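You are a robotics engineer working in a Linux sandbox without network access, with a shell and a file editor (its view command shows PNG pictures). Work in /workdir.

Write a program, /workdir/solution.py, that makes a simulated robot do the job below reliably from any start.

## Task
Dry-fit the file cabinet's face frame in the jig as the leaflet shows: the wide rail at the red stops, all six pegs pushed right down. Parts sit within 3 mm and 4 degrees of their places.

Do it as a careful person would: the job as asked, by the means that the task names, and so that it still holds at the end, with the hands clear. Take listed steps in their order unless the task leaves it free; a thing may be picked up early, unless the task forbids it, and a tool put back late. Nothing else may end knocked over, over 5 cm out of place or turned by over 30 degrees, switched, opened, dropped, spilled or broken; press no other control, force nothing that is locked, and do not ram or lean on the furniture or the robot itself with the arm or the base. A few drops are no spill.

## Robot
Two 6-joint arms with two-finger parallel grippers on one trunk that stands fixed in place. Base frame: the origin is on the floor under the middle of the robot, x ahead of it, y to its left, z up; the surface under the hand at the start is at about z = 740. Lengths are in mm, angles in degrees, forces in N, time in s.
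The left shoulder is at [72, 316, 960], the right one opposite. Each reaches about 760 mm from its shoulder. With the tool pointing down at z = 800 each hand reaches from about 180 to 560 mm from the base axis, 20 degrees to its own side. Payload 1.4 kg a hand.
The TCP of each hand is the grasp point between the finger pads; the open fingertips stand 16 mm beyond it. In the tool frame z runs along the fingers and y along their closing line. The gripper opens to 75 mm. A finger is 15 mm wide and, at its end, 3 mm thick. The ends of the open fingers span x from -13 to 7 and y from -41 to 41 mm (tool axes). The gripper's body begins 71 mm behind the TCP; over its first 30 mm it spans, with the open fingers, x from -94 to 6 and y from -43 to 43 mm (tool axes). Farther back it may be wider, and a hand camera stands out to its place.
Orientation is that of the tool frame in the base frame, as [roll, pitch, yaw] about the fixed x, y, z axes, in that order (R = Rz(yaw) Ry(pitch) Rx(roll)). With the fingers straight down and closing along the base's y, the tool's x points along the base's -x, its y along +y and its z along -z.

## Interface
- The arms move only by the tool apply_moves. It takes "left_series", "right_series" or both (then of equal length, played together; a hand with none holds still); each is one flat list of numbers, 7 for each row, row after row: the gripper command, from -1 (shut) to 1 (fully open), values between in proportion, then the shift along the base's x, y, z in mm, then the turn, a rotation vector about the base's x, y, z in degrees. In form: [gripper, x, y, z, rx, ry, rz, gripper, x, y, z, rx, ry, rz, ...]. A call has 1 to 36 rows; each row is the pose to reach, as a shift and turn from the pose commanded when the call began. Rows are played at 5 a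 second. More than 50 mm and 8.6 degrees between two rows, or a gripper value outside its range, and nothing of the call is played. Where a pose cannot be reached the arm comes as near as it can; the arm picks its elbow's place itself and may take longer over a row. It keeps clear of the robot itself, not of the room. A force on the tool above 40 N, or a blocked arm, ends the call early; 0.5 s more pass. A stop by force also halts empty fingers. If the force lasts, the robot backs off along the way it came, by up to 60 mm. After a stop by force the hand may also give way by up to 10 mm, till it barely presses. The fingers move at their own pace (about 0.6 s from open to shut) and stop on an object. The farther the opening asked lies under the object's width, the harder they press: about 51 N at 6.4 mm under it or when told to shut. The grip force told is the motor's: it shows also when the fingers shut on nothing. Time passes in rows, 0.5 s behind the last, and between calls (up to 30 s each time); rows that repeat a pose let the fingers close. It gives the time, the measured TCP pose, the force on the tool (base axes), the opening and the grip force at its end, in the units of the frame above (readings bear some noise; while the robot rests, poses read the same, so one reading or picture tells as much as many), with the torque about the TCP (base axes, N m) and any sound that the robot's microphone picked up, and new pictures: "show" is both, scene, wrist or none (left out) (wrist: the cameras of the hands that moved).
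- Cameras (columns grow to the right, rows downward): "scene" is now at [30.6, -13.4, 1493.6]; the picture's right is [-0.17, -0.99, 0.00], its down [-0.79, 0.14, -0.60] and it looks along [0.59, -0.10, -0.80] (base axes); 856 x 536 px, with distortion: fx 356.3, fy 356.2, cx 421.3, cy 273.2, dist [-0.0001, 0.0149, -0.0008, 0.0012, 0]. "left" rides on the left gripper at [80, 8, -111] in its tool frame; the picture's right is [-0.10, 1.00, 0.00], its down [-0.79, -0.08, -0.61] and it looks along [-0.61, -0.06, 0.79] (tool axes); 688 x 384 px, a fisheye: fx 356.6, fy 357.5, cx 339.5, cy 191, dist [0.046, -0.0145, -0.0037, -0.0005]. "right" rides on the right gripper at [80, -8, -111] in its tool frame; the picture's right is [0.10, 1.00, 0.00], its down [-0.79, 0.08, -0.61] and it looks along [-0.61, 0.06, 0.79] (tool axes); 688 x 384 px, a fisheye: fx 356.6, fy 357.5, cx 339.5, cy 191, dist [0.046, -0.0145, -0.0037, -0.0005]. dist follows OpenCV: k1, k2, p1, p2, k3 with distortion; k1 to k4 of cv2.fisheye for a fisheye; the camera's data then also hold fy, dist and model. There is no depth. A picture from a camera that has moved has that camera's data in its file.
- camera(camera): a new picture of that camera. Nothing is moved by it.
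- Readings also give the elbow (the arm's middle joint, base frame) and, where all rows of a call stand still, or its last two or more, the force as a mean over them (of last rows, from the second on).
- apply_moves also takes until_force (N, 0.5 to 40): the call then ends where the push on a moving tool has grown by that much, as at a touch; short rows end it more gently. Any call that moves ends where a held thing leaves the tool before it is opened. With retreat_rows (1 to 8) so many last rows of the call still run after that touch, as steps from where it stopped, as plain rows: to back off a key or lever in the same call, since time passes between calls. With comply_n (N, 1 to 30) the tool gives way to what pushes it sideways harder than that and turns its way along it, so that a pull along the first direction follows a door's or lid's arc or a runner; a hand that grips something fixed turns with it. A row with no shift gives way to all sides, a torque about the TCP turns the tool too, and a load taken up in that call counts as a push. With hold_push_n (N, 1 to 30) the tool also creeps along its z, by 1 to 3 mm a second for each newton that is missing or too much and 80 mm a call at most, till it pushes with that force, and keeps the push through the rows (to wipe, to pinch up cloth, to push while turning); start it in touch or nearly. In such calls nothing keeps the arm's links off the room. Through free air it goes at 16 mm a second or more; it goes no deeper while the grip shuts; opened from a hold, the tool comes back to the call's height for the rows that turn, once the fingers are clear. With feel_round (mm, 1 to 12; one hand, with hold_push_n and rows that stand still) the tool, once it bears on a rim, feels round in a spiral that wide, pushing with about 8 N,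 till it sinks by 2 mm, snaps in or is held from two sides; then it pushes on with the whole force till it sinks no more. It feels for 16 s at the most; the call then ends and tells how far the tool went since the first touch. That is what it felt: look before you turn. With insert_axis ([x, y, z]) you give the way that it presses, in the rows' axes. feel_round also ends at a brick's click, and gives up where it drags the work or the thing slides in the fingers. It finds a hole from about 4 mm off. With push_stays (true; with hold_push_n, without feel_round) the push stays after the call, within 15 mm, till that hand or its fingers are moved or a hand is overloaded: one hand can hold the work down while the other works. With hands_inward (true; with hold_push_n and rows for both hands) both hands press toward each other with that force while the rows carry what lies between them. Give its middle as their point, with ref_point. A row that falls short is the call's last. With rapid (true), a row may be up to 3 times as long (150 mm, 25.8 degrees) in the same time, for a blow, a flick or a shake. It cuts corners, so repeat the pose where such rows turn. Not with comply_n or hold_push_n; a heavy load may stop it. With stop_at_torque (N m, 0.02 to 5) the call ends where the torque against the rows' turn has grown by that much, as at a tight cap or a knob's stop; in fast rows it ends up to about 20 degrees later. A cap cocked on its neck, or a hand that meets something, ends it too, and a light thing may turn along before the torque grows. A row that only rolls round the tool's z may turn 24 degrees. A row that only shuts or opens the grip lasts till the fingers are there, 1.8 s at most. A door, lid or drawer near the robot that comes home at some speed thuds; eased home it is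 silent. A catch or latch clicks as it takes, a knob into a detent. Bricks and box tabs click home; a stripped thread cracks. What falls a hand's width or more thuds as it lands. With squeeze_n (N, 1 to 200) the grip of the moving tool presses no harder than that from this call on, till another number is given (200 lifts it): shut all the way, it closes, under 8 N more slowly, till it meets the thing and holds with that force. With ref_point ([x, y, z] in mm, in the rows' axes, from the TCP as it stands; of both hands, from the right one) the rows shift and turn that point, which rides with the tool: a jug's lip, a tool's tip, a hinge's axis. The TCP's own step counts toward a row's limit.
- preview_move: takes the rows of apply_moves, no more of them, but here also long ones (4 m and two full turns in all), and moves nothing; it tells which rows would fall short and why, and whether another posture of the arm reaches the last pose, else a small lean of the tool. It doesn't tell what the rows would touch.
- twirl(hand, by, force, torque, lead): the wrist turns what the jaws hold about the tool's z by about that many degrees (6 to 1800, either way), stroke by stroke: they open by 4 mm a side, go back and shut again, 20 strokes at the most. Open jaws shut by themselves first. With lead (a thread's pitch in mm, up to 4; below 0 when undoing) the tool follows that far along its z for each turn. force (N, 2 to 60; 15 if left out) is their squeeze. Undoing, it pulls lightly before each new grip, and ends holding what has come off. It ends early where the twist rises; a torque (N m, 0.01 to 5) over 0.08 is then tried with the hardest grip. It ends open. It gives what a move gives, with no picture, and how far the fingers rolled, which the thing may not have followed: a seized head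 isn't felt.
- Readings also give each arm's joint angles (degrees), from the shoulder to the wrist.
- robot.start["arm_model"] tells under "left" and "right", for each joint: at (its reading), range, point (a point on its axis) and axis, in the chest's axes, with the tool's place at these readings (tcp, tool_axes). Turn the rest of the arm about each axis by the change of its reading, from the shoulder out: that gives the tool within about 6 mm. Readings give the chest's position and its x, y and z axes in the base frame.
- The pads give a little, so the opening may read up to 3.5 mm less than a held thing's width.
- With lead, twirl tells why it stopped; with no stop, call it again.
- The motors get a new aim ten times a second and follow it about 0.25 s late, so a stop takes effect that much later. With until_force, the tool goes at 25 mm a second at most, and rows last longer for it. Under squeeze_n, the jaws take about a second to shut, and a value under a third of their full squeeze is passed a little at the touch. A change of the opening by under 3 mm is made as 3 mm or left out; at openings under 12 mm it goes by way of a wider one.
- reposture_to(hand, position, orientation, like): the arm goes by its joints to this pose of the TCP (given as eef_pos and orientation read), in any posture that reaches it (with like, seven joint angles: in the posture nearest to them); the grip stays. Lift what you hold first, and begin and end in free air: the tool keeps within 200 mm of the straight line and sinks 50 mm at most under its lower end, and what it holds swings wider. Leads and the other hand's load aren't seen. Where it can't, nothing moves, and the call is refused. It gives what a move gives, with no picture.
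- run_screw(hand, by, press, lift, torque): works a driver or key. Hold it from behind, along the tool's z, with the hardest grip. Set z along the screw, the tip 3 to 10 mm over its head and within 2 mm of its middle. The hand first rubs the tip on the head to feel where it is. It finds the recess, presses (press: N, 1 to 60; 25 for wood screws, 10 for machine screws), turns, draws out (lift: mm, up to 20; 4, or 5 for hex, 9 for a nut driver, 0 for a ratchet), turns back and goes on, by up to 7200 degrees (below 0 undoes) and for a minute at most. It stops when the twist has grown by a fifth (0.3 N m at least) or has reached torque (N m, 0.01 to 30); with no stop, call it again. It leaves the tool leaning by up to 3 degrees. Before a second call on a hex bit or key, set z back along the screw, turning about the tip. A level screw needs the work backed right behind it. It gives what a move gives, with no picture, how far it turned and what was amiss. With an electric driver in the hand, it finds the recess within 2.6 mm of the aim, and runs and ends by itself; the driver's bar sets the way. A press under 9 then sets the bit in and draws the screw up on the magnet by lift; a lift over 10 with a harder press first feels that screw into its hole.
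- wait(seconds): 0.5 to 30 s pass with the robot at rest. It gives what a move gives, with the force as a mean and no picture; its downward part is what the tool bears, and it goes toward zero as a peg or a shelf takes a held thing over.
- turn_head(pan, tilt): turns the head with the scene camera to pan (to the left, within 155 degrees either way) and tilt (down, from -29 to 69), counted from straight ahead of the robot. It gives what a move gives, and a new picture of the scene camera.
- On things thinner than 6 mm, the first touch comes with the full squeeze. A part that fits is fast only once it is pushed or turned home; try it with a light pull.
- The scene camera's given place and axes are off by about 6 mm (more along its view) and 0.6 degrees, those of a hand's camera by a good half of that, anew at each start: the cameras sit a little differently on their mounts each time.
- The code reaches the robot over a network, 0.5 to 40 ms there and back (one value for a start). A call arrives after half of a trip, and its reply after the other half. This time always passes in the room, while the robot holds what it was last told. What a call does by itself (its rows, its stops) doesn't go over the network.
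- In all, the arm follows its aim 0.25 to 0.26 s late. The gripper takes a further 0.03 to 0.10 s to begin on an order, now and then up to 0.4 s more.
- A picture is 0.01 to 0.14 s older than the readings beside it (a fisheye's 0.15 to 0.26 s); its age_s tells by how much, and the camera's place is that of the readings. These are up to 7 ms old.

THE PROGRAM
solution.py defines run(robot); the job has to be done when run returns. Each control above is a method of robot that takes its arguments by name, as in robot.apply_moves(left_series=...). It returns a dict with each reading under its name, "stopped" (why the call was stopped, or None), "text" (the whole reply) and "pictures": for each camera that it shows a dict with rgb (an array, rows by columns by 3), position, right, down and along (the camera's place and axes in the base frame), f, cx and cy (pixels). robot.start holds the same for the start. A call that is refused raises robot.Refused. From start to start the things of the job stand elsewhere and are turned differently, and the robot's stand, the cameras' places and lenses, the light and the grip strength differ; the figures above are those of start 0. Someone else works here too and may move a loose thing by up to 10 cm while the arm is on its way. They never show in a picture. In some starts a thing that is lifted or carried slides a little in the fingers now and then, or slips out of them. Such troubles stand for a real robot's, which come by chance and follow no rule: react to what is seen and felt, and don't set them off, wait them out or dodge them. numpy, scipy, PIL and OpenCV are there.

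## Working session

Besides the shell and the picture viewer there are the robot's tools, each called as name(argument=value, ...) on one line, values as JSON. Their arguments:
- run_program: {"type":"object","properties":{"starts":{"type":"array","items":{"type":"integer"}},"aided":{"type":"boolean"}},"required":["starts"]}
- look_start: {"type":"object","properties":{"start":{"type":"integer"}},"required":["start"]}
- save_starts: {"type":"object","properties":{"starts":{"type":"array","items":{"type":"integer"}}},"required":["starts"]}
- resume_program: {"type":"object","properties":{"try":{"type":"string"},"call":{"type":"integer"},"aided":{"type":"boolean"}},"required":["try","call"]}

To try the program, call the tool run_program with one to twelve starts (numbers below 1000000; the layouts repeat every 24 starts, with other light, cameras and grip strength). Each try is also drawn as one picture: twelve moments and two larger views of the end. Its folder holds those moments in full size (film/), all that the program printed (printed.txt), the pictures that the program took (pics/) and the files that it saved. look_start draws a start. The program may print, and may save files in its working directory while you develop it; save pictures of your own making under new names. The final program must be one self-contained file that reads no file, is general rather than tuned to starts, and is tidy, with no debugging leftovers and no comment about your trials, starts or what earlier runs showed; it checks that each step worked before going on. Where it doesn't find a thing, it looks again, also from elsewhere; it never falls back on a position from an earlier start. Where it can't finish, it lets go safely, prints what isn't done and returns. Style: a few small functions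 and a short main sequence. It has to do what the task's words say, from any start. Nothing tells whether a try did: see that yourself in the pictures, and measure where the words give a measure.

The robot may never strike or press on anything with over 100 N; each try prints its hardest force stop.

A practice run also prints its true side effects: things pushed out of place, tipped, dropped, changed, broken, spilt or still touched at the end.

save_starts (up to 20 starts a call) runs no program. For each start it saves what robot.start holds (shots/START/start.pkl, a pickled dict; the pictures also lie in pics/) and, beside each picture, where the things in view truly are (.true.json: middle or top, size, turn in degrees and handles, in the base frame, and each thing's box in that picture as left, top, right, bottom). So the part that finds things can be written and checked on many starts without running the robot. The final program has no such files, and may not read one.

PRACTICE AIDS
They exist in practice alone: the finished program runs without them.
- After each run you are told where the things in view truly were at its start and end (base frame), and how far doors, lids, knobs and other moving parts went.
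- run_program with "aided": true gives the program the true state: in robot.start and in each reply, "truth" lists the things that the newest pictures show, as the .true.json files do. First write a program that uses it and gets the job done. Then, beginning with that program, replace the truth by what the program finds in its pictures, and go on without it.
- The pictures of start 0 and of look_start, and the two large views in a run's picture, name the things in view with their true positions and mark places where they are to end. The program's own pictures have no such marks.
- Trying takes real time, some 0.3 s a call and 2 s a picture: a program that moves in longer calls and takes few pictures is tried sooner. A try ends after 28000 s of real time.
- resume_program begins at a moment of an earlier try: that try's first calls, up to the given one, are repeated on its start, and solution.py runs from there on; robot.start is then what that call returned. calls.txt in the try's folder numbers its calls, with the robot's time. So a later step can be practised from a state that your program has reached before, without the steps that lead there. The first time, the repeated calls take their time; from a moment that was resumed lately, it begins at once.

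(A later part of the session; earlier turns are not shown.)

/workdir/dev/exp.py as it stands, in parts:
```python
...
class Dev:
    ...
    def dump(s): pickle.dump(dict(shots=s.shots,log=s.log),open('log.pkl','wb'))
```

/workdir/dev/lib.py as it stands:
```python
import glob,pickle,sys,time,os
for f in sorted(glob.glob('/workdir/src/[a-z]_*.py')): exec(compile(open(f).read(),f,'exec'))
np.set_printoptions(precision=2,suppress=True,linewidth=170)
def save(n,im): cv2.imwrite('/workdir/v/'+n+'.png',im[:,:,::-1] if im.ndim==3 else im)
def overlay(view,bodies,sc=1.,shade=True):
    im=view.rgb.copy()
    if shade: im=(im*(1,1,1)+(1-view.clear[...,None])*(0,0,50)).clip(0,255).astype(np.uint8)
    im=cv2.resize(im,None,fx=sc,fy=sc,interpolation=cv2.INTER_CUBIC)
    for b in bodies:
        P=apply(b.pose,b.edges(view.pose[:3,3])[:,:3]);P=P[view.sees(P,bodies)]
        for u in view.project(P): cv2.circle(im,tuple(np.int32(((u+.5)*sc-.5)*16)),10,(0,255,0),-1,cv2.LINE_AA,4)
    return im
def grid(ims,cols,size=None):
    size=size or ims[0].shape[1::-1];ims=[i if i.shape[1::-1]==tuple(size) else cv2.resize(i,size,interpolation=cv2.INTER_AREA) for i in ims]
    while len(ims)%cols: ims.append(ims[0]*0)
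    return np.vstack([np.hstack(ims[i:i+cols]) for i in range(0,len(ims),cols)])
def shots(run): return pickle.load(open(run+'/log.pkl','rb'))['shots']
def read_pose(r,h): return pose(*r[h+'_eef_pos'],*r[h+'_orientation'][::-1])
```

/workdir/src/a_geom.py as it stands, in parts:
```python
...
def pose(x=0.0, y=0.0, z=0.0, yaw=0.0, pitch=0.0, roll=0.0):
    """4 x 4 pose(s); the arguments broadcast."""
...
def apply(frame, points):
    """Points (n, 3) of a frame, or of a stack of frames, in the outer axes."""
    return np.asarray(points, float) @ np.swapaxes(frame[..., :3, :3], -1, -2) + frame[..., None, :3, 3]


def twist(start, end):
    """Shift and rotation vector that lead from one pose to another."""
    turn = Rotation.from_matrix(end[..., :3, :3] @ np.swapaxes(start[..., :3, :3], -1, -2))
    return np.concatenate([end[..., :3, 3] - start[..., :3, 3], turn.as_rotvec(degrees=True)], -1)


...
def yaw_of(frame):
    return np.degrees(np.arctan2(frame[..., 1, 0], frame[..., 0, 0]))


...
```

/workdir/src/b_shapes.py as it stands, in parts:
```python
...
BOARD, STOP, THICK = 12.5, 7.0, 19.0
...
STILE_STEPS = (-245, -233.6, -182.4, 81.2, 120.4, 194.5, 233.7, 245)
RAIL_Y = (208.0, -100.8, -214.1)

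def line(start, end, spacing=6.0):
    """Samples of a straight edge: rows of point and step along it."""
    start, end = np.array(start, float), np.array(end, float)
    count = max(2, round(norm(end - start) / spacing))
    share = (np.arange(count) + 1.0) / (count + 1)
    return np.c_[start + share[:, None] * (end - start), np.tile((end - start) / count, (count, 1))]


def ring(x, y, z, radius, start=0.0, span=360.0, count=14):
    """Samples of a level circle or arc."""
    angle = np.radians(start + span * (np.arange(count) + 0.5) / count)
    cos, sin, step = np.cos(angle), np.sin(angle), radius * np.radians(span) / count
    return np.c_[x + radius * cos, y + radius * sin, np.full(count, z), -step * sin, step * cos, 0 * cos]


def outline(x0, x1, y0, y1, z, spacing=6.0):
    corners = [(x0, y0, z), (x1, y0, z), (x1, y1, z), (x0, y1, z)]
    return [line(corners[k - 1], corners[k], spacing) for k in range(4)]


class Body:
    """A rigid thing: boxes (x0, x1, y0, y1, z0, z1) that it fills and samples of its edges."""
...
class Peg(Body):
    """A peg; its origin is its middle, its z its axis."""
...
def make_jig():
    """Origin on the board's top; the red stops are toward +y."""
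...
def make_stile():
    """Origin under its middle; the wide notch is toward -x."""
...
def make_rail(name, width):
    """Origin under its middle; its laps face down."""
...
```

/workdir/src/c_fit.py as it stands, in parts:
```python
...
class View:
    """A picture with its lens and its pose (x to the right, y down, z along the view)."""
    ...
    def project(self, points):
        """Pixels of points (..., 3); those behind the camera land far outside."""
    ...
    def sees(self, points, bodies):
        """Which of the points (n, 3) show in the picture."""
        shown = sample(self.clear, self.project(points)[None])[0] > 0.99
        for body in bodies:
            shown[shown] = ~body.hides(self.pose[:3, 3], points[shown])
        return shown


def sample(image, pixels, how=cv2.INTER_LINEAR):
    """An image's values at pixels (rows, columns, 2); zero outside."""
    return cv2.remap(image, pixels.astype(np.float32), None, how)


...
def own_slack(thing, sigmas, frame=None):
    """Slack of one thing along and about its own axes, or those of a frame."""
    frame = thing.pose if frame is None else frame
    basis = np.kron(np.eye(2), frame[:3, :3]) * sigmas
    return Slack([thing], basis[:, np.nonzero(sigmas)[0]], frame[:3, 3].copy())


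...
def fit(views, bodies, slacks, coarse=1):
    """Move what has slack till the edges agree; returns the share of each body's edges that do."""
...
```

```bash
cd /workdir; cat >> src/b_shapes.py <<'E'


def make_holder():
    """The block that the pegs come in; origin under its middle."""
    holes = [ring(x, 0, THICK, 6.5, count=10) for x in HOLDER_X]
    return Body("holder", [(-130, 130, -19, 19, 0, THICK)], outline(-130, 130, -19, 19, 0) + outline(-130, 130, -19, 19, THICK) + holes)


def finger_edges(opening):
    """The outlines of both fingers in the tool's axes, as the hand's camera sees them."""
    corners = np.array([(-62, 0.8, -66), (-35.8, 0.8, -25.5), (-16.1, 0.8, 5.2), (-5.9, 0.8, 16), (6, 0.8, 16),
                        (6, 3, 16), (6.3, 7.6, -12), (6.3, 19.7, -40.5), (6.3, 30, -62), (6.3, 30, -80)])
    return [[line(a, b, 2.0) for a, b in itertools.pairwise((corners + [0, opening / 2, 0]) * [1, sign, 1])]
            for sign in (1, -1)]
E
sed -i 's/^RAIL_Y = (208.0, -100.8, -214.1)/&\nHOLDER_X = np.arange(-105.0, 106, 42)/' src/b_shapes.py
cat > /tmp/t1.py <<'E'
import sys;sys.path.insert(0,'/workdir/dev')
from lib import *
def tbodies(truth):
    out=[]
    for t in truth:
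        x,y,z=t['centre'];n=t['name']
        if 'stile' in n: b=make_stile();b.pose=pose(x,y,740,t['yaw'])
        elif 'rail' in n: b=make_rail(n,t['size'][0]);b.pose=pose(x,y,740,t['yaw']+90)
        elif 'peg' in n: b=Peg(pose(x,y,z,t['yaw'],t['tilt']))
        else: continue
        out.append(b)
    return out
def hues(view):
    rgb=np.log(cv2.GaussianBlur(view.rgb.astype(np.float32),(0,0),.7)+10)
    return rgb[...,0]-rgb[...,1],rgb[...,1]-rgb[...,2]
def plan_view(view,image,z,step=2.5):
    x,y=np.mgrid[50:850:step,-850:850:step]
    return sample(image,view.project(np.stack([x,y,0*x+z],-1)))
def find_jig(view):
    jig=make_jig();rg,gb=hues(view)
    red=plan_view(view,np.float32(rg-np.abs(gb)>.55),TABLE+BOARD+STOP)>.5
    n,_,stats,cen=cv2.connectedComponentsWithStats(np.uint8(red))
    spots=[c[::-1]*2.5+[50,-850] for c,s in zip(cen[1:],stats[1:]) if s[4]>60]
    best=None
    for a,b in itertools.permutations(spots,2):
        if abs(norm(a-b)-362)<30:
            v=View(view.src);j=make_jig();j.pose=pose(*(a+b)/2,TABLE+BOARD,np.degrees(np.arctan2(*(a-b)[::-1])))@pose(y=-256.5)
            sc=fit([v],[j],[own_slack(j,[8,8,0,0,0,1.]),own_slack(v,[4,4,6,.4,.4,.4])],2)[j]
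            print('  ',j.pose[:2,3],yaw_of(j.pose).round(2),np.round(sc,2))
            if best is None or sc[0]>best[0]: best=(sc[0],v,j)
    return best[1:]
if __name__=='__main__':
  ims=[]
  for st in (0,2,3,5,6,7,8,9,10,11):
    S=shots(f'runs/009_start{st}');v=View(S[0]['pic']);v.src=S[0]['pic']
    t=time.time();v,j=find_jig(v);print(st,time.time()-t,twist(View(S[0]['pic']).pose,v.pose))
    B=[b for b in tbodies(S[0]['truth']) if b.name!='peg'];P0=[b.pose for b in B]
    t=time.time()
    for b in B: fit([v],[b],[own_slack(b,[8,8,0,0,0,1])])
    sc=fit([v],B+[j],[own_slack(b,[3,3,0,0,0,1]) for b in B]+[own_slack(v,[4,4,6,.4,.4,.4])],0)
    print(time.time()-t,np.array([sc[b][0] for b in B+[j]]));print(np.array([twist(p,b.pose)[[0,1,5]] for p,b in zip(P0,B)]).ravel())
    ims.append(overlay(v,B+[j],2)[300:900,200:1500])
  save('a',grid(ims[:2],1))
E
python3 /tmp/t1.py
```

```text
   [503.34 444.02] 179.77 [  0.21 417.47]
   [492.57 -74.97] -0.35 [  0.92 394.84]
0 0.7293357849121094 [ 4.55  1.28 -6.34 -0.44  0.49  0.16]
0.3854084014892578 [0.81 0.98 0.9  0.94 0.99 0.93]
[12.81  4.71 -0.68  8.43  4.79  0.2  13.22  4.95 -0.72  8.22  5.9   0.11  8.18  5.67 -0.02]
   [423.16 546.78] 178.87 [  0.26 426.33]
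   [433.66  18.41] -0.21 [  0.92 376.63]
2 0.6269180774688721 [-1.42 -0.83  2.06  0.15 -0.06 -0.04]
0.38250732421875 [0.96 0.91 0.93 0.91 0.9  0.92]
[ 2.9  -1.56  0.17  0.5  -1.42 -0.58  3.79 -2.59  0.09  0.7  -1.71 -0.64 -0.04 -1.39 -0.71]
   [397.82 468.98] 179.64 [  0.33 495.03]
   [378.93 -41.52] -0.29 [  0.58 475.29]
3 0.6416444778442383 [-0.7  -1.54  3.09  0.49  0.03 -0.1 ]
0.39429354667663574 [0.92 0.99 0.9  0.9  0.95 0.57]
[ -0.95 -12.21  -0.83  -4.57 -12.35  -0.21  -0.38 -12.73  -0.57  10.51 -12.78  -0.48  -5.98 -12.01  -0.75]
   [408.26 431.4 ] 179.98 [  0.23 438.65]
   [390.47 -81.22] -0.3 [  0.55 422.78]
5 0.6755003929138184 [ 1.5  -0.57 -1.34  0.19  0.17 -0.  ]
0.42267894744873047 [0.8  0.82 0.9  0.85 0.95 0.54]
[10.09 -1.83 -0.07  5.81 -0.75  0.17 10.63 -2.27 -0.28  5.15 -1.46 -0.73  5.69 -0.95 -0.71]
   [387.49 543.93] -178.88 [  0.27 437.26]
   [378.33  17.23] 0.34 [  0.55 402.01]
6 0.7076270580291748 [ 0.49 -0.47 -2.21  0.17 -0.09 -0.03]
0.40136146545410156 [0.93 0.87 0.85 0.94 0.94 0.56]
[-6.2  -2.27  0.08 -1.49 -2.03 -0.01  9.49 -3.31  0.36 -0.64 -3.05  0.42  1.31 -3.38  0.72]
   [414.18 551.27] -179.61 [  0.19 443.28]
   [392.1   28.78] -0.23 [  0.57 468.47]
7 0.6577475070953369 [ 5.2   2.   -6.22 -0.59  0.44  0.17]
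0.39627671241760254 [0.94 0.95 0.9  0.88 0.91 0.56]
[11.71  9.04 -0.51  9.05  9.54 -0.67 12.86  9.02 -0.23 -4.12  9.52 -0.36  8.31 10.37 -0.2 ]
   [432.7  577.53] 179.86 [  0.25 450.08]
   [431.    66.13] -0.2 [  0.9  409.46]
8 0.6486904621124268 [-1.66 -1.18  3.95  0.24  0.03 -0.07]
0.40519165992736816 [0.94 0.93 0.9  0.91 0.91 0.9 ]
[ 0.06 -4.12 -0.17 -2.55 -3.52 -0.35  0.08 -4.44  0.04 -2.13 -3.24 -0.32 -2.71 -3.   -0.02]
   [421.26 452.68] 179.45 [  0.34 495.82]
   [432.17 -77.01] -0.12 [  0.92 454.77]
9 0.6679778099060059 [ 0.35  0.01 -0.63 -0.02  0.13 -0.01]
0.40257692337036133 [0.94 0.97 0.9  0.96 0.96 0.92]
[ 1.41  2.31 -0.2   0.13  3.46  0.11  1.3   2.42 -0.11  0.07  2.98 -0.19 -0.54  2.83  0.17]
   [483.24 443.38] 179.99 [  0.26 484.22]
   [489.11 -79.38] 0.05 [  0.95 440.69]
10 0.6711020469665527 [-2.71 -0.64  7.14  0.08  0.03 -0.05]
0.41646504402160645 [0.91 0.97 0.9  0.94 0.97 0.96]
[ 7.25  0.43  0.54  7.33  0.69 -0.3   6.38 -0.08 -0.34  8.05  0.53 -0.21  8.11  1.55 -0.08]
   [484.35 543.09] 179.35 [  0.17 437.9 ]
   [478.38  14.83] -0.3 [  0.91 440.55]
11 0.6251399517059326 [ 0.54 -0.4  -2.96  0.18 -0.01 -0.03]
0.39791250228881836 [0.96 0.97 0.9  0.91 0.91 0.92]
[-1.36 -6.1  -0.06 -4.97 -4.58 -0.36 -1.77 -5.98 -0.27 -5.26 -4.64 -0.79 -5.84 -5.22  0.12]
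```

View /workdir/v/a.png

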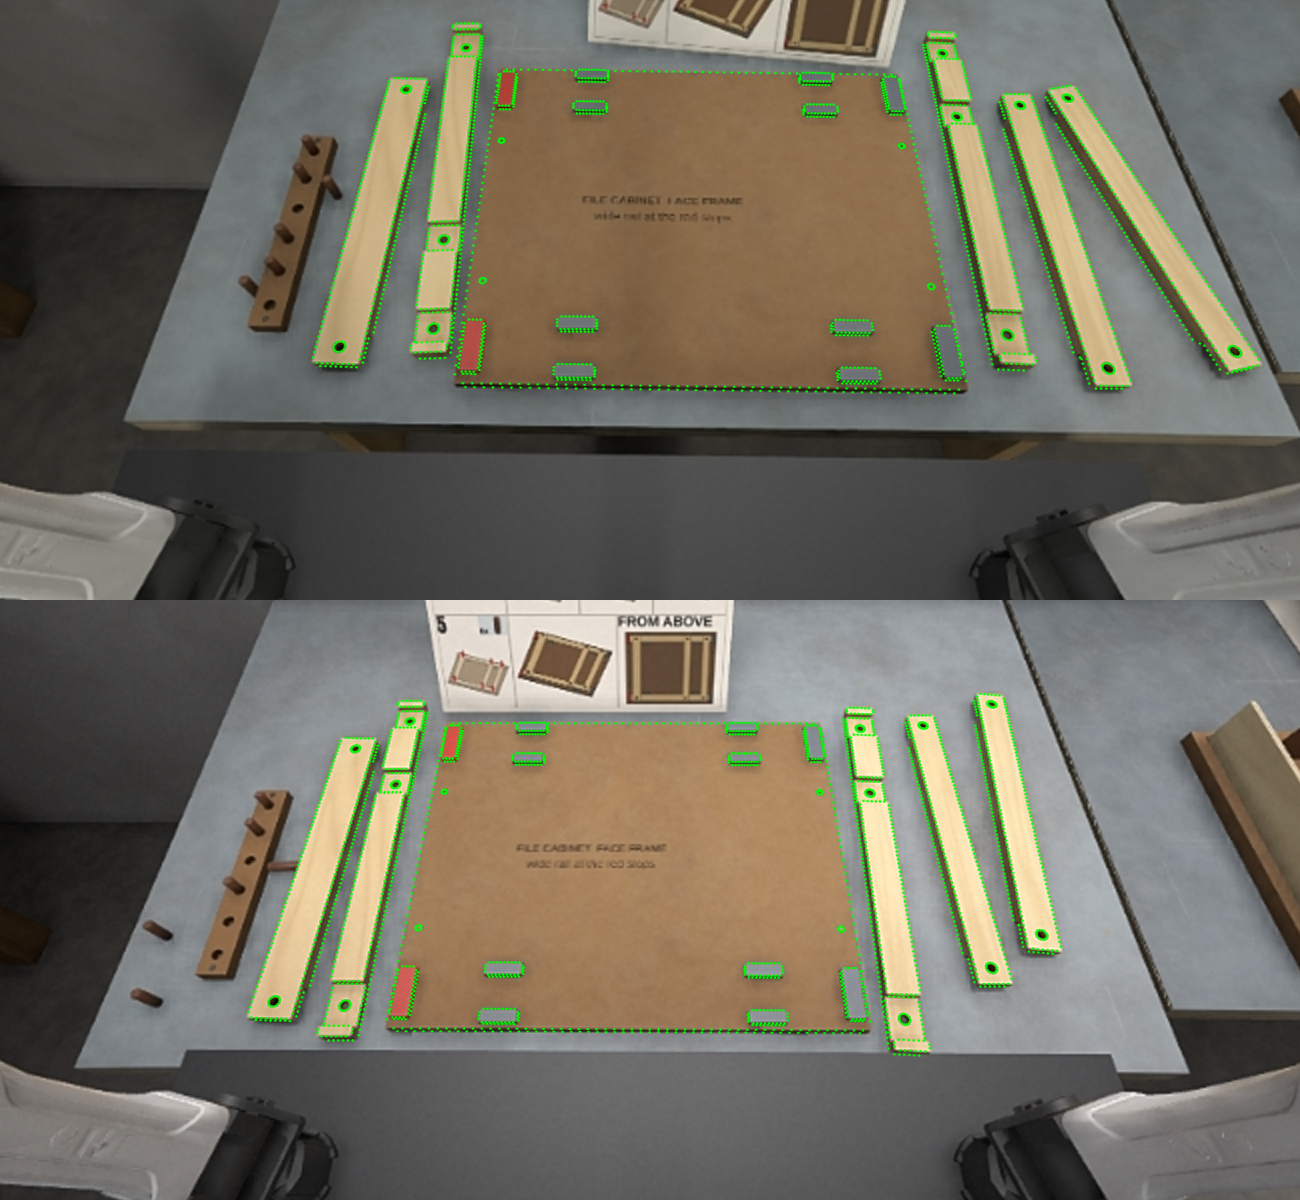

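```bash
cd /workdir; cat > /tmp/t2.py <<'E'
exec(open('/tmp/t1.py').read().split("if __name__")[0])
ims=[]
for st in (0,2,3,5,6,7,8,9,10,11):
    S=shots(f'runs/009_start{st}');v=View(S[0]['pic'])
    B=[b for b in tbodies(S[0]['truth']) if b.name!='peg']
    fit([v],B,[own_slack(v,[4,4,6,.4,.4,.4])],2)
    sc=fit([v],B,[own_slack(b,[.3,.3,0,0,0,.3]) for b in B]+[own_slack(v,[4,4,6,.4,.4,.4])],0)
    front=Body('p',[(0,1,0,1,0,1)],[line((0,-380,0),(0,380,0))],pose(160,0,860));s=own_slack(front,[6,0,0,0,0,.3]);a=fit([v],[front],[s])[front]
    out=[]
    for sg in (1,-1):
        side=Body('p',[(0,1,0,1,0,1)],[line((110,0,0),(157,0,0),3)],pose(0,430*sg,860));b=fit([v],[side],[own_slack(side,[0,15,0,0,0,0])])[side];out+=[side.pose[1,3],b[0]]
    pg=np.array([t['centre'] for t in S[0]['truth'] if 'peg' in t['name'] and t['centre'][2]==766])
    H=make_holder();y=pg[0,1];jx=[x for x in(382,432,482) if abs((pg[0,0]-(x-32)+105+21)%42-21)<2][0];H.pose=pose(jx-32,y,740)
    c=fit([v],[H],[own_slack(H,[3,3,0,0,0,1])])[H]
    print(st,np.round([front.pose[0,3],yaw_of(front.pose),a[0]]+out,2),twist(View(S[0]['pic']).pose,v.pose),H.pose[:2,3]-[jx-32,y],round(c[0],2))
    u=v.project(H.pose[:3,3]).astype(int);ims.append(overlay(v,[H],4)[4*max(0,u[1]-70):,4*max(0,u[0]-45):][:520,:360])
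save('a',grid(ims,5))
E
python3 /tmp/t2.py
```

```text
0 [ 162.44    0.02    0.97  430.58    0.74 -431.56    0.38] [-7.73 -1.71 -7.28 -0.71  0.4   0.39] [0.09 0.31] 0.92
2 [ 163.06   -0.      0.98  432.23    0.62 -433.2     0.55] [ 1.7  -2.5   6.12  0.25  0.36  0.21] [0.01 0.29] 0.91
3 [ 162.39   -0.      0.99  431.71    0.62 -431.95    0.74] [ 0.87  3.03  3.89  0.8  -0.    0.34] [-0.45  0.58] 0.83
5 [ 162.89    0.01    1.    445.04    0.68 -432.18    0.81] [-4.17 -0.54  1.14  0.17  0.41  0.3 ] [0.33 0.73] 0.92
6 [ 162.01   -0.02    0.96  430.63    0.74 -431.55    0.81] [ 2.47 -1.77 -2.57  0.54 -0.19 -0.3 ] [ 0.08 -0.17] 0.95
7 [ 161.69    0.09    0.97  430.38    0.74 -432.71    0.74] [-1.81 -6.07 -3.35 -0.79  0.73  0.39] [-1.12 -0.11] 0.84
8 [ 162.66   -0.03    1.    432.46    0.43 -432.65    0.62] [1.04 0.32 6.14 0.29 0.17 0.14] [ 0.36 -0.04] 0.95
9 [ 162.23   -0.01    0.94  431.45    0.81 -432.25    0.68] [-1.02 -5.37  0.55  0.09  0.13  0.14] [-0.37  0.45] 0.85
10 [ 163.37    0.02    0.98  431.52    0.31 -433.04    0.55] [-8.24 -0.17  9.85  0.07  0.21 -0.11] [0.36 0.69] 0.82
11 [ 163.11    0.03    0.93  438.09    0.19 -433.02    0.68] [ 5.26 -0.95 -1.25  0.36  0.13  0.35] [0.26 0.09] 0.88
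```

View /workdir/v/a.png

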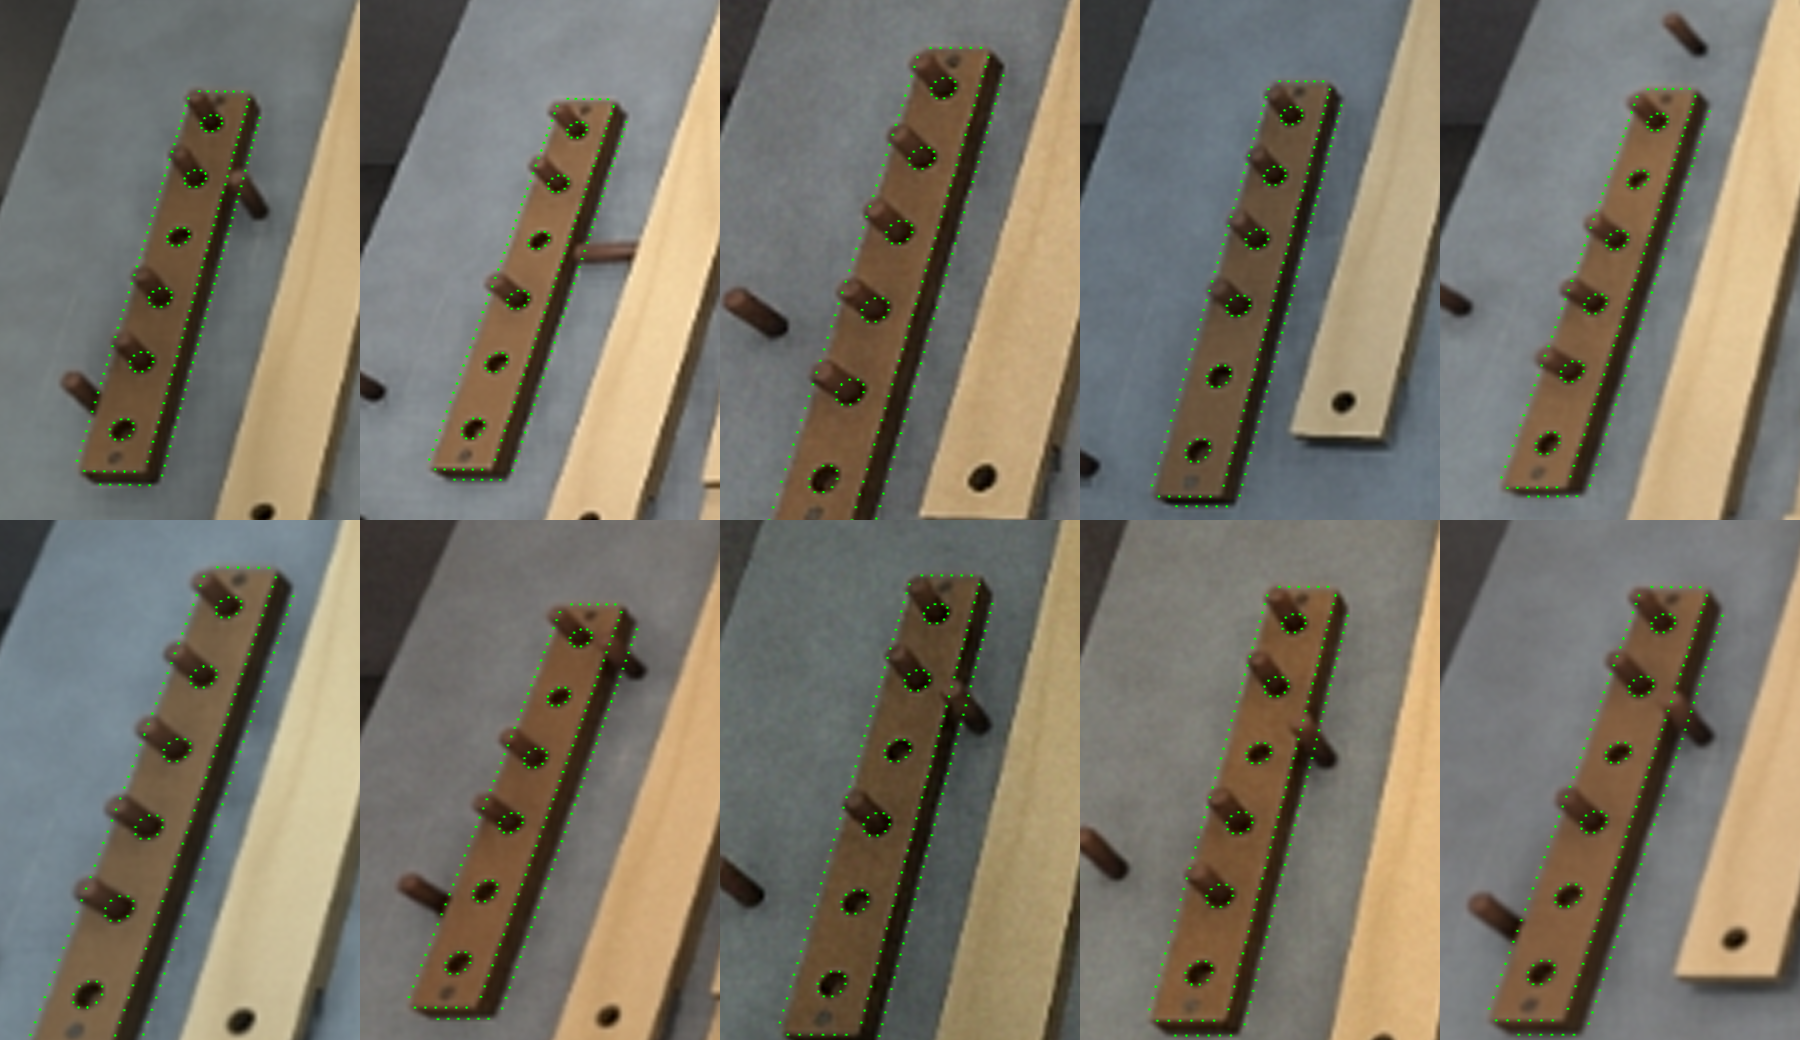

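```bash
cd /workdir; python3 - <<'E'
s=open('src/b_shapes.py').read()
s=s[:s.index('def make_holder')]+'''def make_holder():
    """The block that the pegs come in; origin under its middle."""
    edges = outline(-130, 130, -18, 18, 0) + outline(-130, 130, -18, 18, 20)
    return Body("holder", [(-130, 130, -18, 18, 0, 20)], edges + [ring(x, 0, 20, 6.5, count=10) for x in HOLDER_X])


def make_plate():
    """The plate that the robot's arms stand on."""
    edges = outline(100, 162.6, -432, 432, 860, 12)
    return Body("plate", [(-200, 162.6, -432, 432, 840, 860)], edges[:1] + edges[2:], pose())


def finger_outlines(opening):
    """Each finger's outline in the tool's axes: up its far inner edge, down its near outer one."""
    corners = np.array([(-62, 0.8, -66), (-35.8, 0.8, -25.5), (-16.1, 0.8, 5.2), (-5.9, 0.8, 16), (6, 0.8, 16),
                        (6, 3, 16), (6.3, 7.6, -12), (6.3, 19.7, -40.5), (6.3, 30, -62), (6.3, 30, -80)])
    return [(corners + [0, opening / 2, 0]) * [1, sign, 1] for sign in (1, -1)]


def make_fingers(opening, at):
    edges = [line(corners[k], corners[k + 1], 2.0) for corners in finger_outlines(opening) for k in (1, 2, 4, 5, 6)]
    return Body("fingers", [(-94, 6, -43, 43, -101, -71)], edges, at)
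'''
open('src/b_shapes.py','w').write(s)
s=open('src/c_fit.py').read()
s=s.replace('''def sample(image''','''    def mask_gripper(self, tool, opening):
        """Leave out of the picture what the hand's own fingers and their rack cover."""
        shapes = [[(8, -80, -57), (8, 80, -57), (8, 80, -130), (8, -80, -130)]]
        for corners in finger_outlines(opening):
            root = corners[-1] * [1, 0, 1] + corners[0] * [0, 1, 0]
            shapes += [[*corners[:5], root], [*corners[4:], root]]
        for shape in shapes:
            border = np.vstack([line(shape[k - 1], shape[k], 2.0) for k in range(len(shape))])[:, :3]
            border = [np.int32(self.project(apply(tool, border)).round())]
            cv2.polylines(cv2.fillPoly(self.clear, border, 0), border, True, 0, 5)


def sample(image''').replace('''        return shown


    def mask''','''        return shown

    def mask''')
open('src/c_fit.py','w').write(s)
E
cat >> dev/lib.py <<'E'
def tbodies(truth):
    out=[]
    for t in truth:
        x,y,z=t['centre'];n=t['name']
        if 'maple stile' in n: b=make_stile();b.pose=pose(x,y,740 if z<753 else z-9.5,t['yaw'])
        elif 'maple rail' in n: b=make_rail(n.replace('maple ',''),t['size'][0]);b.pose=pose(x,y,740 if z<753 else z-9.5,t['yaw']+90)
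        elif 'walnut peg' in n: b=Peg(pose(x,y,z,t['yaw'],t['tilt']))
        else: continue
        out.append(b)
    return out
def tworld(st):
    import json
    T=json.load(open(f'/workdir/shots/{st%24}/pics/000_scene.true.json'))
    T=T['things'] if isinstance(T,dict) else T
    pg=np.array([t['centre'] for t in T if 'walnut peg' in t['name'] and t['centre'][2]==766])
    y=pg[0,1];jx=[x for x in(382,432,482) if abs((pg[0,0]-(x-32)+105+21)%42-21)<2][0]
    H=make_holder();H.pose=pose(jx-32,y,740);J=make_jig();J.pose=pose(jx,y-485,TABLE+BOARD)
    return J,H
E
ls shots/0/pics; cat > /tmp/t3.py <<'E'
import sys;sys.path.insert(0,'/workdir/dev')
from lib import *
ims=[];out=[]
for st in (0,2,3,5,6,7,8,9,10,11):
    S=shots(f'runs/009_start{st}');J,H=tworld(st);B=tbodies(S[0]['truth'])
    for s in S[1:3]:
        for b in tbodies(s['truth']):
            if all(norm(b.pose[:3,3]-c.pose[:3,3])>5 for c in B): B.append(b)
    W=[J,H,make_plate()]+B;mount={}
    for k in (4,7):
        s=S[k];h=s['cam'];v=View(s['pic']);R=read_pose(s['read'],h);F=make_fingers(75,R)
        a=fit([v],[F],[own_slack(F,[3,3,3,.3,.3,.3])],2)[F];mount[h]=inv(F.pose)@v.pose;print(st,h,np.round(a,2),twist(R,F.pose))
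    for k in (1,2,3,4,6,7):
        s=S[k];h=s['cam'];v=View(s['pic']);R=read_pose(s['read'],h);v.pose=R@mount[h];v.mask_gripper(R,75)
        t=time.time();sl=own_slack(v,[8,8,8,3,3,3],R);a=fit([v],W,[sl],3);T=v.pose@inv(mount[h])
        w=np.array(list(a.values()));ag=w[:,0]@w[:,1]/w[:,1].sum()
        print('   ',k,twist(R,T),round(ag,2),int(w[:,1].sum()),round(time.time()-t,2),np.sqrt(np.diag(sl.basis@sl.spread@sl.basis.T)))
        out.append(dict(st=st,k=k,h=h,R=R,T=T,ag=ag,q=s['read'][h+'_joint angles'],view=v.pose,mount=mount[h]))
        if st==3: ims.append(overlay(v,W,1.3))
save('a',grid(ims,2));pickle.dump(out,open('/workdir/dev/wfits.pkl','wb'))
E
python3 /tmp/t3.py
```

```text
000_left.json
000_left.png
000_left.true.json
000_right.json
000_right.png
000_right.true.json
000_scene.json
000_scene.png
000_scene.true.json
0 left [ 0.98 96.9 ] [-0.84 -2.53 -4.02  0.15  0.16 -0.  ]
0 right [ 1.   96.91] [ 1.36  0.81 -4.1  -0.28  0.01  0.07]
    1 [-8.59 10.93 -0.14  4.49 -1.42 -0.44] 0.94 563 0.65 [0.35 0.36 0.72 0.13 0.07 0.05]
    2 [-3.98  8.84  1.06  3.63 -2.28 -0.14] 0.88 607 0.56 [0.42 0.27 0.69 0.12 0.07 0.05]
    3 [ 1.5  -0.97  0.53  1.78 -4.47 -0.32] 0.82 903 0.91 [0.29 0.15 0.21 0.03 0.09 0.03]
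    4 [-0.98 -7.42 -2.    0.35 -4.86 -0.18] 0.92 684 0.63 [0.21 0.16 0.18 0.03 0.08 0.03]
    6 [ 1.25 -0.34 -0.88 -1.64 -0.17 -0.13] 0.89 884 0.82 [0.2  0.23 0.17 0.02 0.06 0.03]
    7 [ 2.85 -1.45 -0.95 -1.86 -0.66 -0.  ] 0.89 456 0.41 [0.4  0.37 0.25 0.05 0.1  0.05]
2 left [ 0.99 97.57] [-1.94 -4.53 -2.22 -0.04  0.19  0.09]
2 right [ 0.99 98.3 ] [-1.36  0.61 -1.68 -0.21  0.14  0.02]
    1 [-0.42 12.9  -3.99  2.68 -2.92  4.17] 0.83 603 0.55 [0.31 0.43 0.48 0.15 0.07 0.04]
    2 [-0.15  7.35  0.23  1.51 -3.77  4.33] 0.91 618 0.6 [0.35 0.31 0.34 0.11 0.09 0.04]
    3 [ 0.23 -3.71  0.74 -0.72 -3.63  4.43] 0.85 752 0.79 [0.34 0.19 0.28 0.03 0.09 0.04]
    4 [-2.62 -6.1  -2.61 -1.9  -3.01  4.27] 0.94 596 0.55 [0.37 0.34 0.14 0.03 0.07 0.04]
    6 [ 1.68 -2.48  1.1  -1.89  1.73 -0.19] 0.88 728 0.69 [0.33 0.14 0.23 0.02 0.08 0.04]
    7 [ 3.85 -6.71 -0.88 -2.68  0.81 -0.31] 0.95 573 0.56 [0.33 0.28 0.16 0.04 0.08 0.04]
3 left [  0.98 102.11] [-3.96  1.24  5.08 -0.05  0.22  0.1 ]
3 right [ 0.99 99.23] [-2.93  1.04 -0.54 -0.04  0.01 -0.02]
    1 [ 2.29 -3.29  0.48 -1.38  1.79 -0.41] 0.88 592 0.46 [0.29 0.39 0.76 0.17 0.07 0.04]
    2 [ 0.86 -1.85  0.96 -0.32  2.39 -0.23] 0.85 499 0.39 [0.51 0.34 0.65 0.14 0.09 0.06]
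    3 [ 2.14  2.27  0.72  1.73  1.58 -0.28] 0.83 628 0.57 [0.37 0.18 0.3  0.03 0.1  0.04]
    4 [ 2.58  4.01 -1.9   2.47  0.47 -0.22] 0.93 480 0.37 [0.42 0.32 0.23 0.04 0.09 0.05]
    6 [ 1.23  5.53  0.12  1.65 -3.8   1.8 ] 0.93 702 0.56 [0.44 0.2  0.25 0.02 0.08 0.04]
    7 [-1.54  7.54 -2.09  2.7  -2.68  1.59] 0.87 579 0.52 [0.39 0.34 0.14 0.04 0.08 0.04]
5 left [ 1.   96.34] [ 2.51  1.1  -4.94  0.01  0.27  0.1 ]
5 right [  0.99 100.09] [-0.69  4.5   2.52 -0.18 -0.03  0.06]
    1 [ 0.89  7.48 -3.06  1.22 -2.87  2.68] 0.91 604 0.64 [0.4  0.32 0.7  0.13 0.08 0.05]
    2 [-0.48  5.9  -0.29  0.13 -2.76  2.53] 0.88 510 0.48 [0.45 0.28 0.84 0.13 0.08 0.05]
    3 [ 0.86 -0.22  0.11 -1.11 -2.43  2.36] 0.86 728 0.82 [0.4  0.15 0.29 0.03 0.11 0.03]
    4 [-2.5  -3.9  -1.49 -1.34 -1.71  2.44] 0.96 604 0.52 [0.36 0.23 0.22 0.03 0.08 0.05]
    6 [ 2.55 -1.11  0.04 -2.79 -0.5   0.23] 0.86 712 0.68 [0.41 0.25 0.24 0.02 0.08 0.04]
    7 [ 2.18 -0.02 -1.19 -2.72 -1.75  0.21] 0.89 558 0.51 [0.38 0.39 0.13 0.04 0.08 0.04]
6 left [ 0.99 95.94] [ 3.55 -1.84 -4.89 -0.1   0.31  0.16]
6 right [ 0.99 97.49] [ 2.22  0.2  -2.32  0.34  0.29 -0.26]
    1 [ 0.66  2.41 -0.82 -1.76 -1.87 -3.24] 0.9 602 0.58 [0.33 0.39 0.37 0.13 0.09 0.04]
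    2 [ 0.46  2.65 -0.33 -1.43 -0.67 -3.47] 0.95 541 0.56 [0.37 0.3  0.35 0.11 0.11 0.04]
    3 [ 1.68 -0.79  1.14 -0.95 -0.19 -3.48] 0.93 698 0.77 [0.38 0.2  0.28 0.03 0.09 0.03]
    4 [ 1.82  0.24 -1.52 -0.53  0.03 -3.45] 0.96 595 0.56 [0.37 0.32 0.14 0.03 0.08 0.04]
    6 [ 0.05  3.63  0.22  0.83 -3.11 -2.93] 0.87 757 0.78 [0.34 0.19 0.26 0.02 0.08 0.04]
    7 [-1.43  4.99 -1.11  1.86 -2.43 -2.76] 0.91 548 0.6 [0.41 0.32 0.18 0.04 0.08 0.04]
7 left [ 0.99 99.58] [-1.13 -1.44  1.04 -0.04  0.05  0.05]
7 right [ 0.97 95.85] [-0.69  2.49 -5.5  -0.07  0.05 -0.  ]
    1 [ 0.63  8.5  -0.49  0.69 -3.2   1.78] 0.84 589 0.53 [0.28 0.42 0.46 0.15 0.07 0.04]
    2 [ 1.64  6.16  0.32 -0.53 -2.78  1.37] 0.91 535 0.46 [0.37 0.31 0.4  0.12 0.1  0.05]
    3 [ 1.31 -2.99 -0.22 -1.96 -2.02  1.5 ] 0.89 691 0.73 [0.39 0.2  0.28 0.03 0.09 0.04]
    4 [-3.31 -5.35 -1.77 -2.29 -1.38  1.4 ] 0.96 614 0.52 [0.34 0.34 0.17 0.04 0.07 0.04]
    6 [ 0.04  2.22  0.13  0.5  -1.92 -2.45] 0.88 690 0.63 [0.53 0.16 0.31 0.02 0.11 0.04]
    7 [-0.54  3.73 -2.02  0.82 -1.33 -2.5 ] 0.89 570 0.58 [0.39 0.32 0.18 0.04 0.08 0.04]
8 left [ 0.98 97.6 ] [ 2.71  3.27 -2.9  -0.01  0.08  0.05]
8 right [ 0.97 96.35] [ 3.26  2.87 -3.49 -0.17  0.05  0.  ]
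    1 [-4.71  9.67 -2.79  2.18 -2.17 -2.02] 0.93 588 0.53 [0.26 0.4  0.29 0.12 0.09 0.04]
    2 [-2.26  6.63 -0.31  1.91 -2.32 -2.  ] 0.92 556 0.53 [0.35 0.31 0.23 0.1  0.11 0.04]
    3 [ 2.09 -1.04 -0.46  0.02 -3.12 -2.08] 0.91 750 0.76 [0.28 0.23 0.22 0.03 0.06 0.03]
    4 [ 1.22 -5.43 -1.59 -0.89 -2.9  -2.06] 0.96 505 0.45 [0.45 0.34 0.16 0.03 0.09 0.04]
    6 [ 2.02 -1.81  0.1  -2.89  0.32 -0.14] 0.93 695 0.63 [0.3  0.14 0.22 0.03 0.08 0.03]
    7 [ 4.48 -2.05 -0.95 -3.29 -0.47 -0.19] 0.91 634 0.63 [0.33 0.21 0.18 0.03 0.07 0.03]
9 left [ 0.98 99.95] [-2.65 -3.01  1.42 -0.2   0.28  0.17]
9 right [  0.98 101.65] [-4.06 -4.67  3.28  0.    0.04 -0.05]
    1 [-1.7  11.2  -1.39  1.54 -4.52 -0.2 ] 0.89 646 0.61 [0.37 0.32 0.7  0.12 0.07 0.05]
    2 [-1.4   7.12  0.4   0.1  -4.2  -0.33] 0.91 592 0.54 [0.4  0.24 0.76 0.12 0.07 0.05]
    3 [ 0.92 -2.56  0.61 -2.29 -3.36 -0.44] 0.89 814 0.84 [0.3  0.13 0.24 0.02 0.07 0.03]
    4 [-3.49 -7.25 -1.28 -3.29 -1.99 -0.26] 0.95 613 0.54 [0.35 0.23 0.2  0.03 0.07 0.04]
    6 [ 0.19  0.75 -1.72  1.02 -1.2  -1.57] 0.97 738 0.66 [0.28 0.22 0.18 0.02 0.05 0.03]
    7 [-0.32  0.74 -2.64  0.83 -0.54 -1.52] 0.91 514 0.44 [0.41 0.34 0.16 0.04 0.09 0.04]
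10 left [ 0.99 99.29] [-1.45 -1.21  0.37  0.09  0.13  0.02]
10 right [ 1.   96.05] [ 3.2   1.03 -4.94 -0.22  0.02  0.03]
    1 [-0.16 -5.08  2.39  0.88  1.51  0.12] 0.84 609 0.59 [0.37 0.37 0.77 0.13 0.06 0.06]
    2 [-0.6  -3.31 -0.12  1.21  1.18  0.21] 0.81 629 0.5 [0.44 0.32 0.71 0.14 0.08 0.06]
    3 [1.09 1.6  0.49 2.16 0.48 0.08] 0.77 852 0.72 [0.34 0.17 0.21 0.03 0.1  0.03]
    4 [ 2.74  2.25 -0.55  2.35 -0.29  0.07] 0.89 651 0.53 [0.23 0.18 0.2  0.03 0.08 0.03]
    6 [ 1.85 -0.84  1.25 -1.66  0.   -1.41] 0.92 883 0.76 [0.19 0.21 0.18 0.02 0.06 0.02]
    7 [ 2.1  -1.25 -0.27 -1.55 -0.62 -1.28] 0.9 545 0.44 [0.33 0.38 0.2  0.05 0.08 0.04]
11 left [  0.98 101.12] [-3.19  2.69  2.64 -0.12  0.22  0.13]
11 right [  0.99 100.95] [-1.21  0.74  3.32 -0.05  0.16 -0.07]
    1 [ 2.01 -2.74 -1.34 -0.99 -0.2   0.51] 0.92 470 0.39 [0.43 0.56 0.55 0.16 0.09 0.06]
    2 [ 0.37 -2.65 -1.36 -0.47  0.32  0.42] 0.94 624 0.49 [0.31 0.31 0.31 0.11 0.09 0.04]
    3 [ 0.11 -0.5   0.14  0.52  0.71  0.3 ] 0.84 764 0.74 [0.27 0.17 0.21 0.02 0.09 0.02]
    4 [ 2.96  3.43 -1.21  1.09  0.61  0.2 ] 0.97 582 0.56 [0.26 0.32 0.16 0.04 0.05 0.04]
    6 [ 1.28 -0.61 -0.05 -0.15 -1.08 -1.16] 0.81 856 0.87 [0.27 0.14 0.28 0.03 0.08 0.03]
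    7 [ 1.74  0.2  -1.75 -0.18 -1.2  -1.1 ] 0.93 569 0.6 [0.27 0.3  0.2  0.04 0.07 0.04]
```

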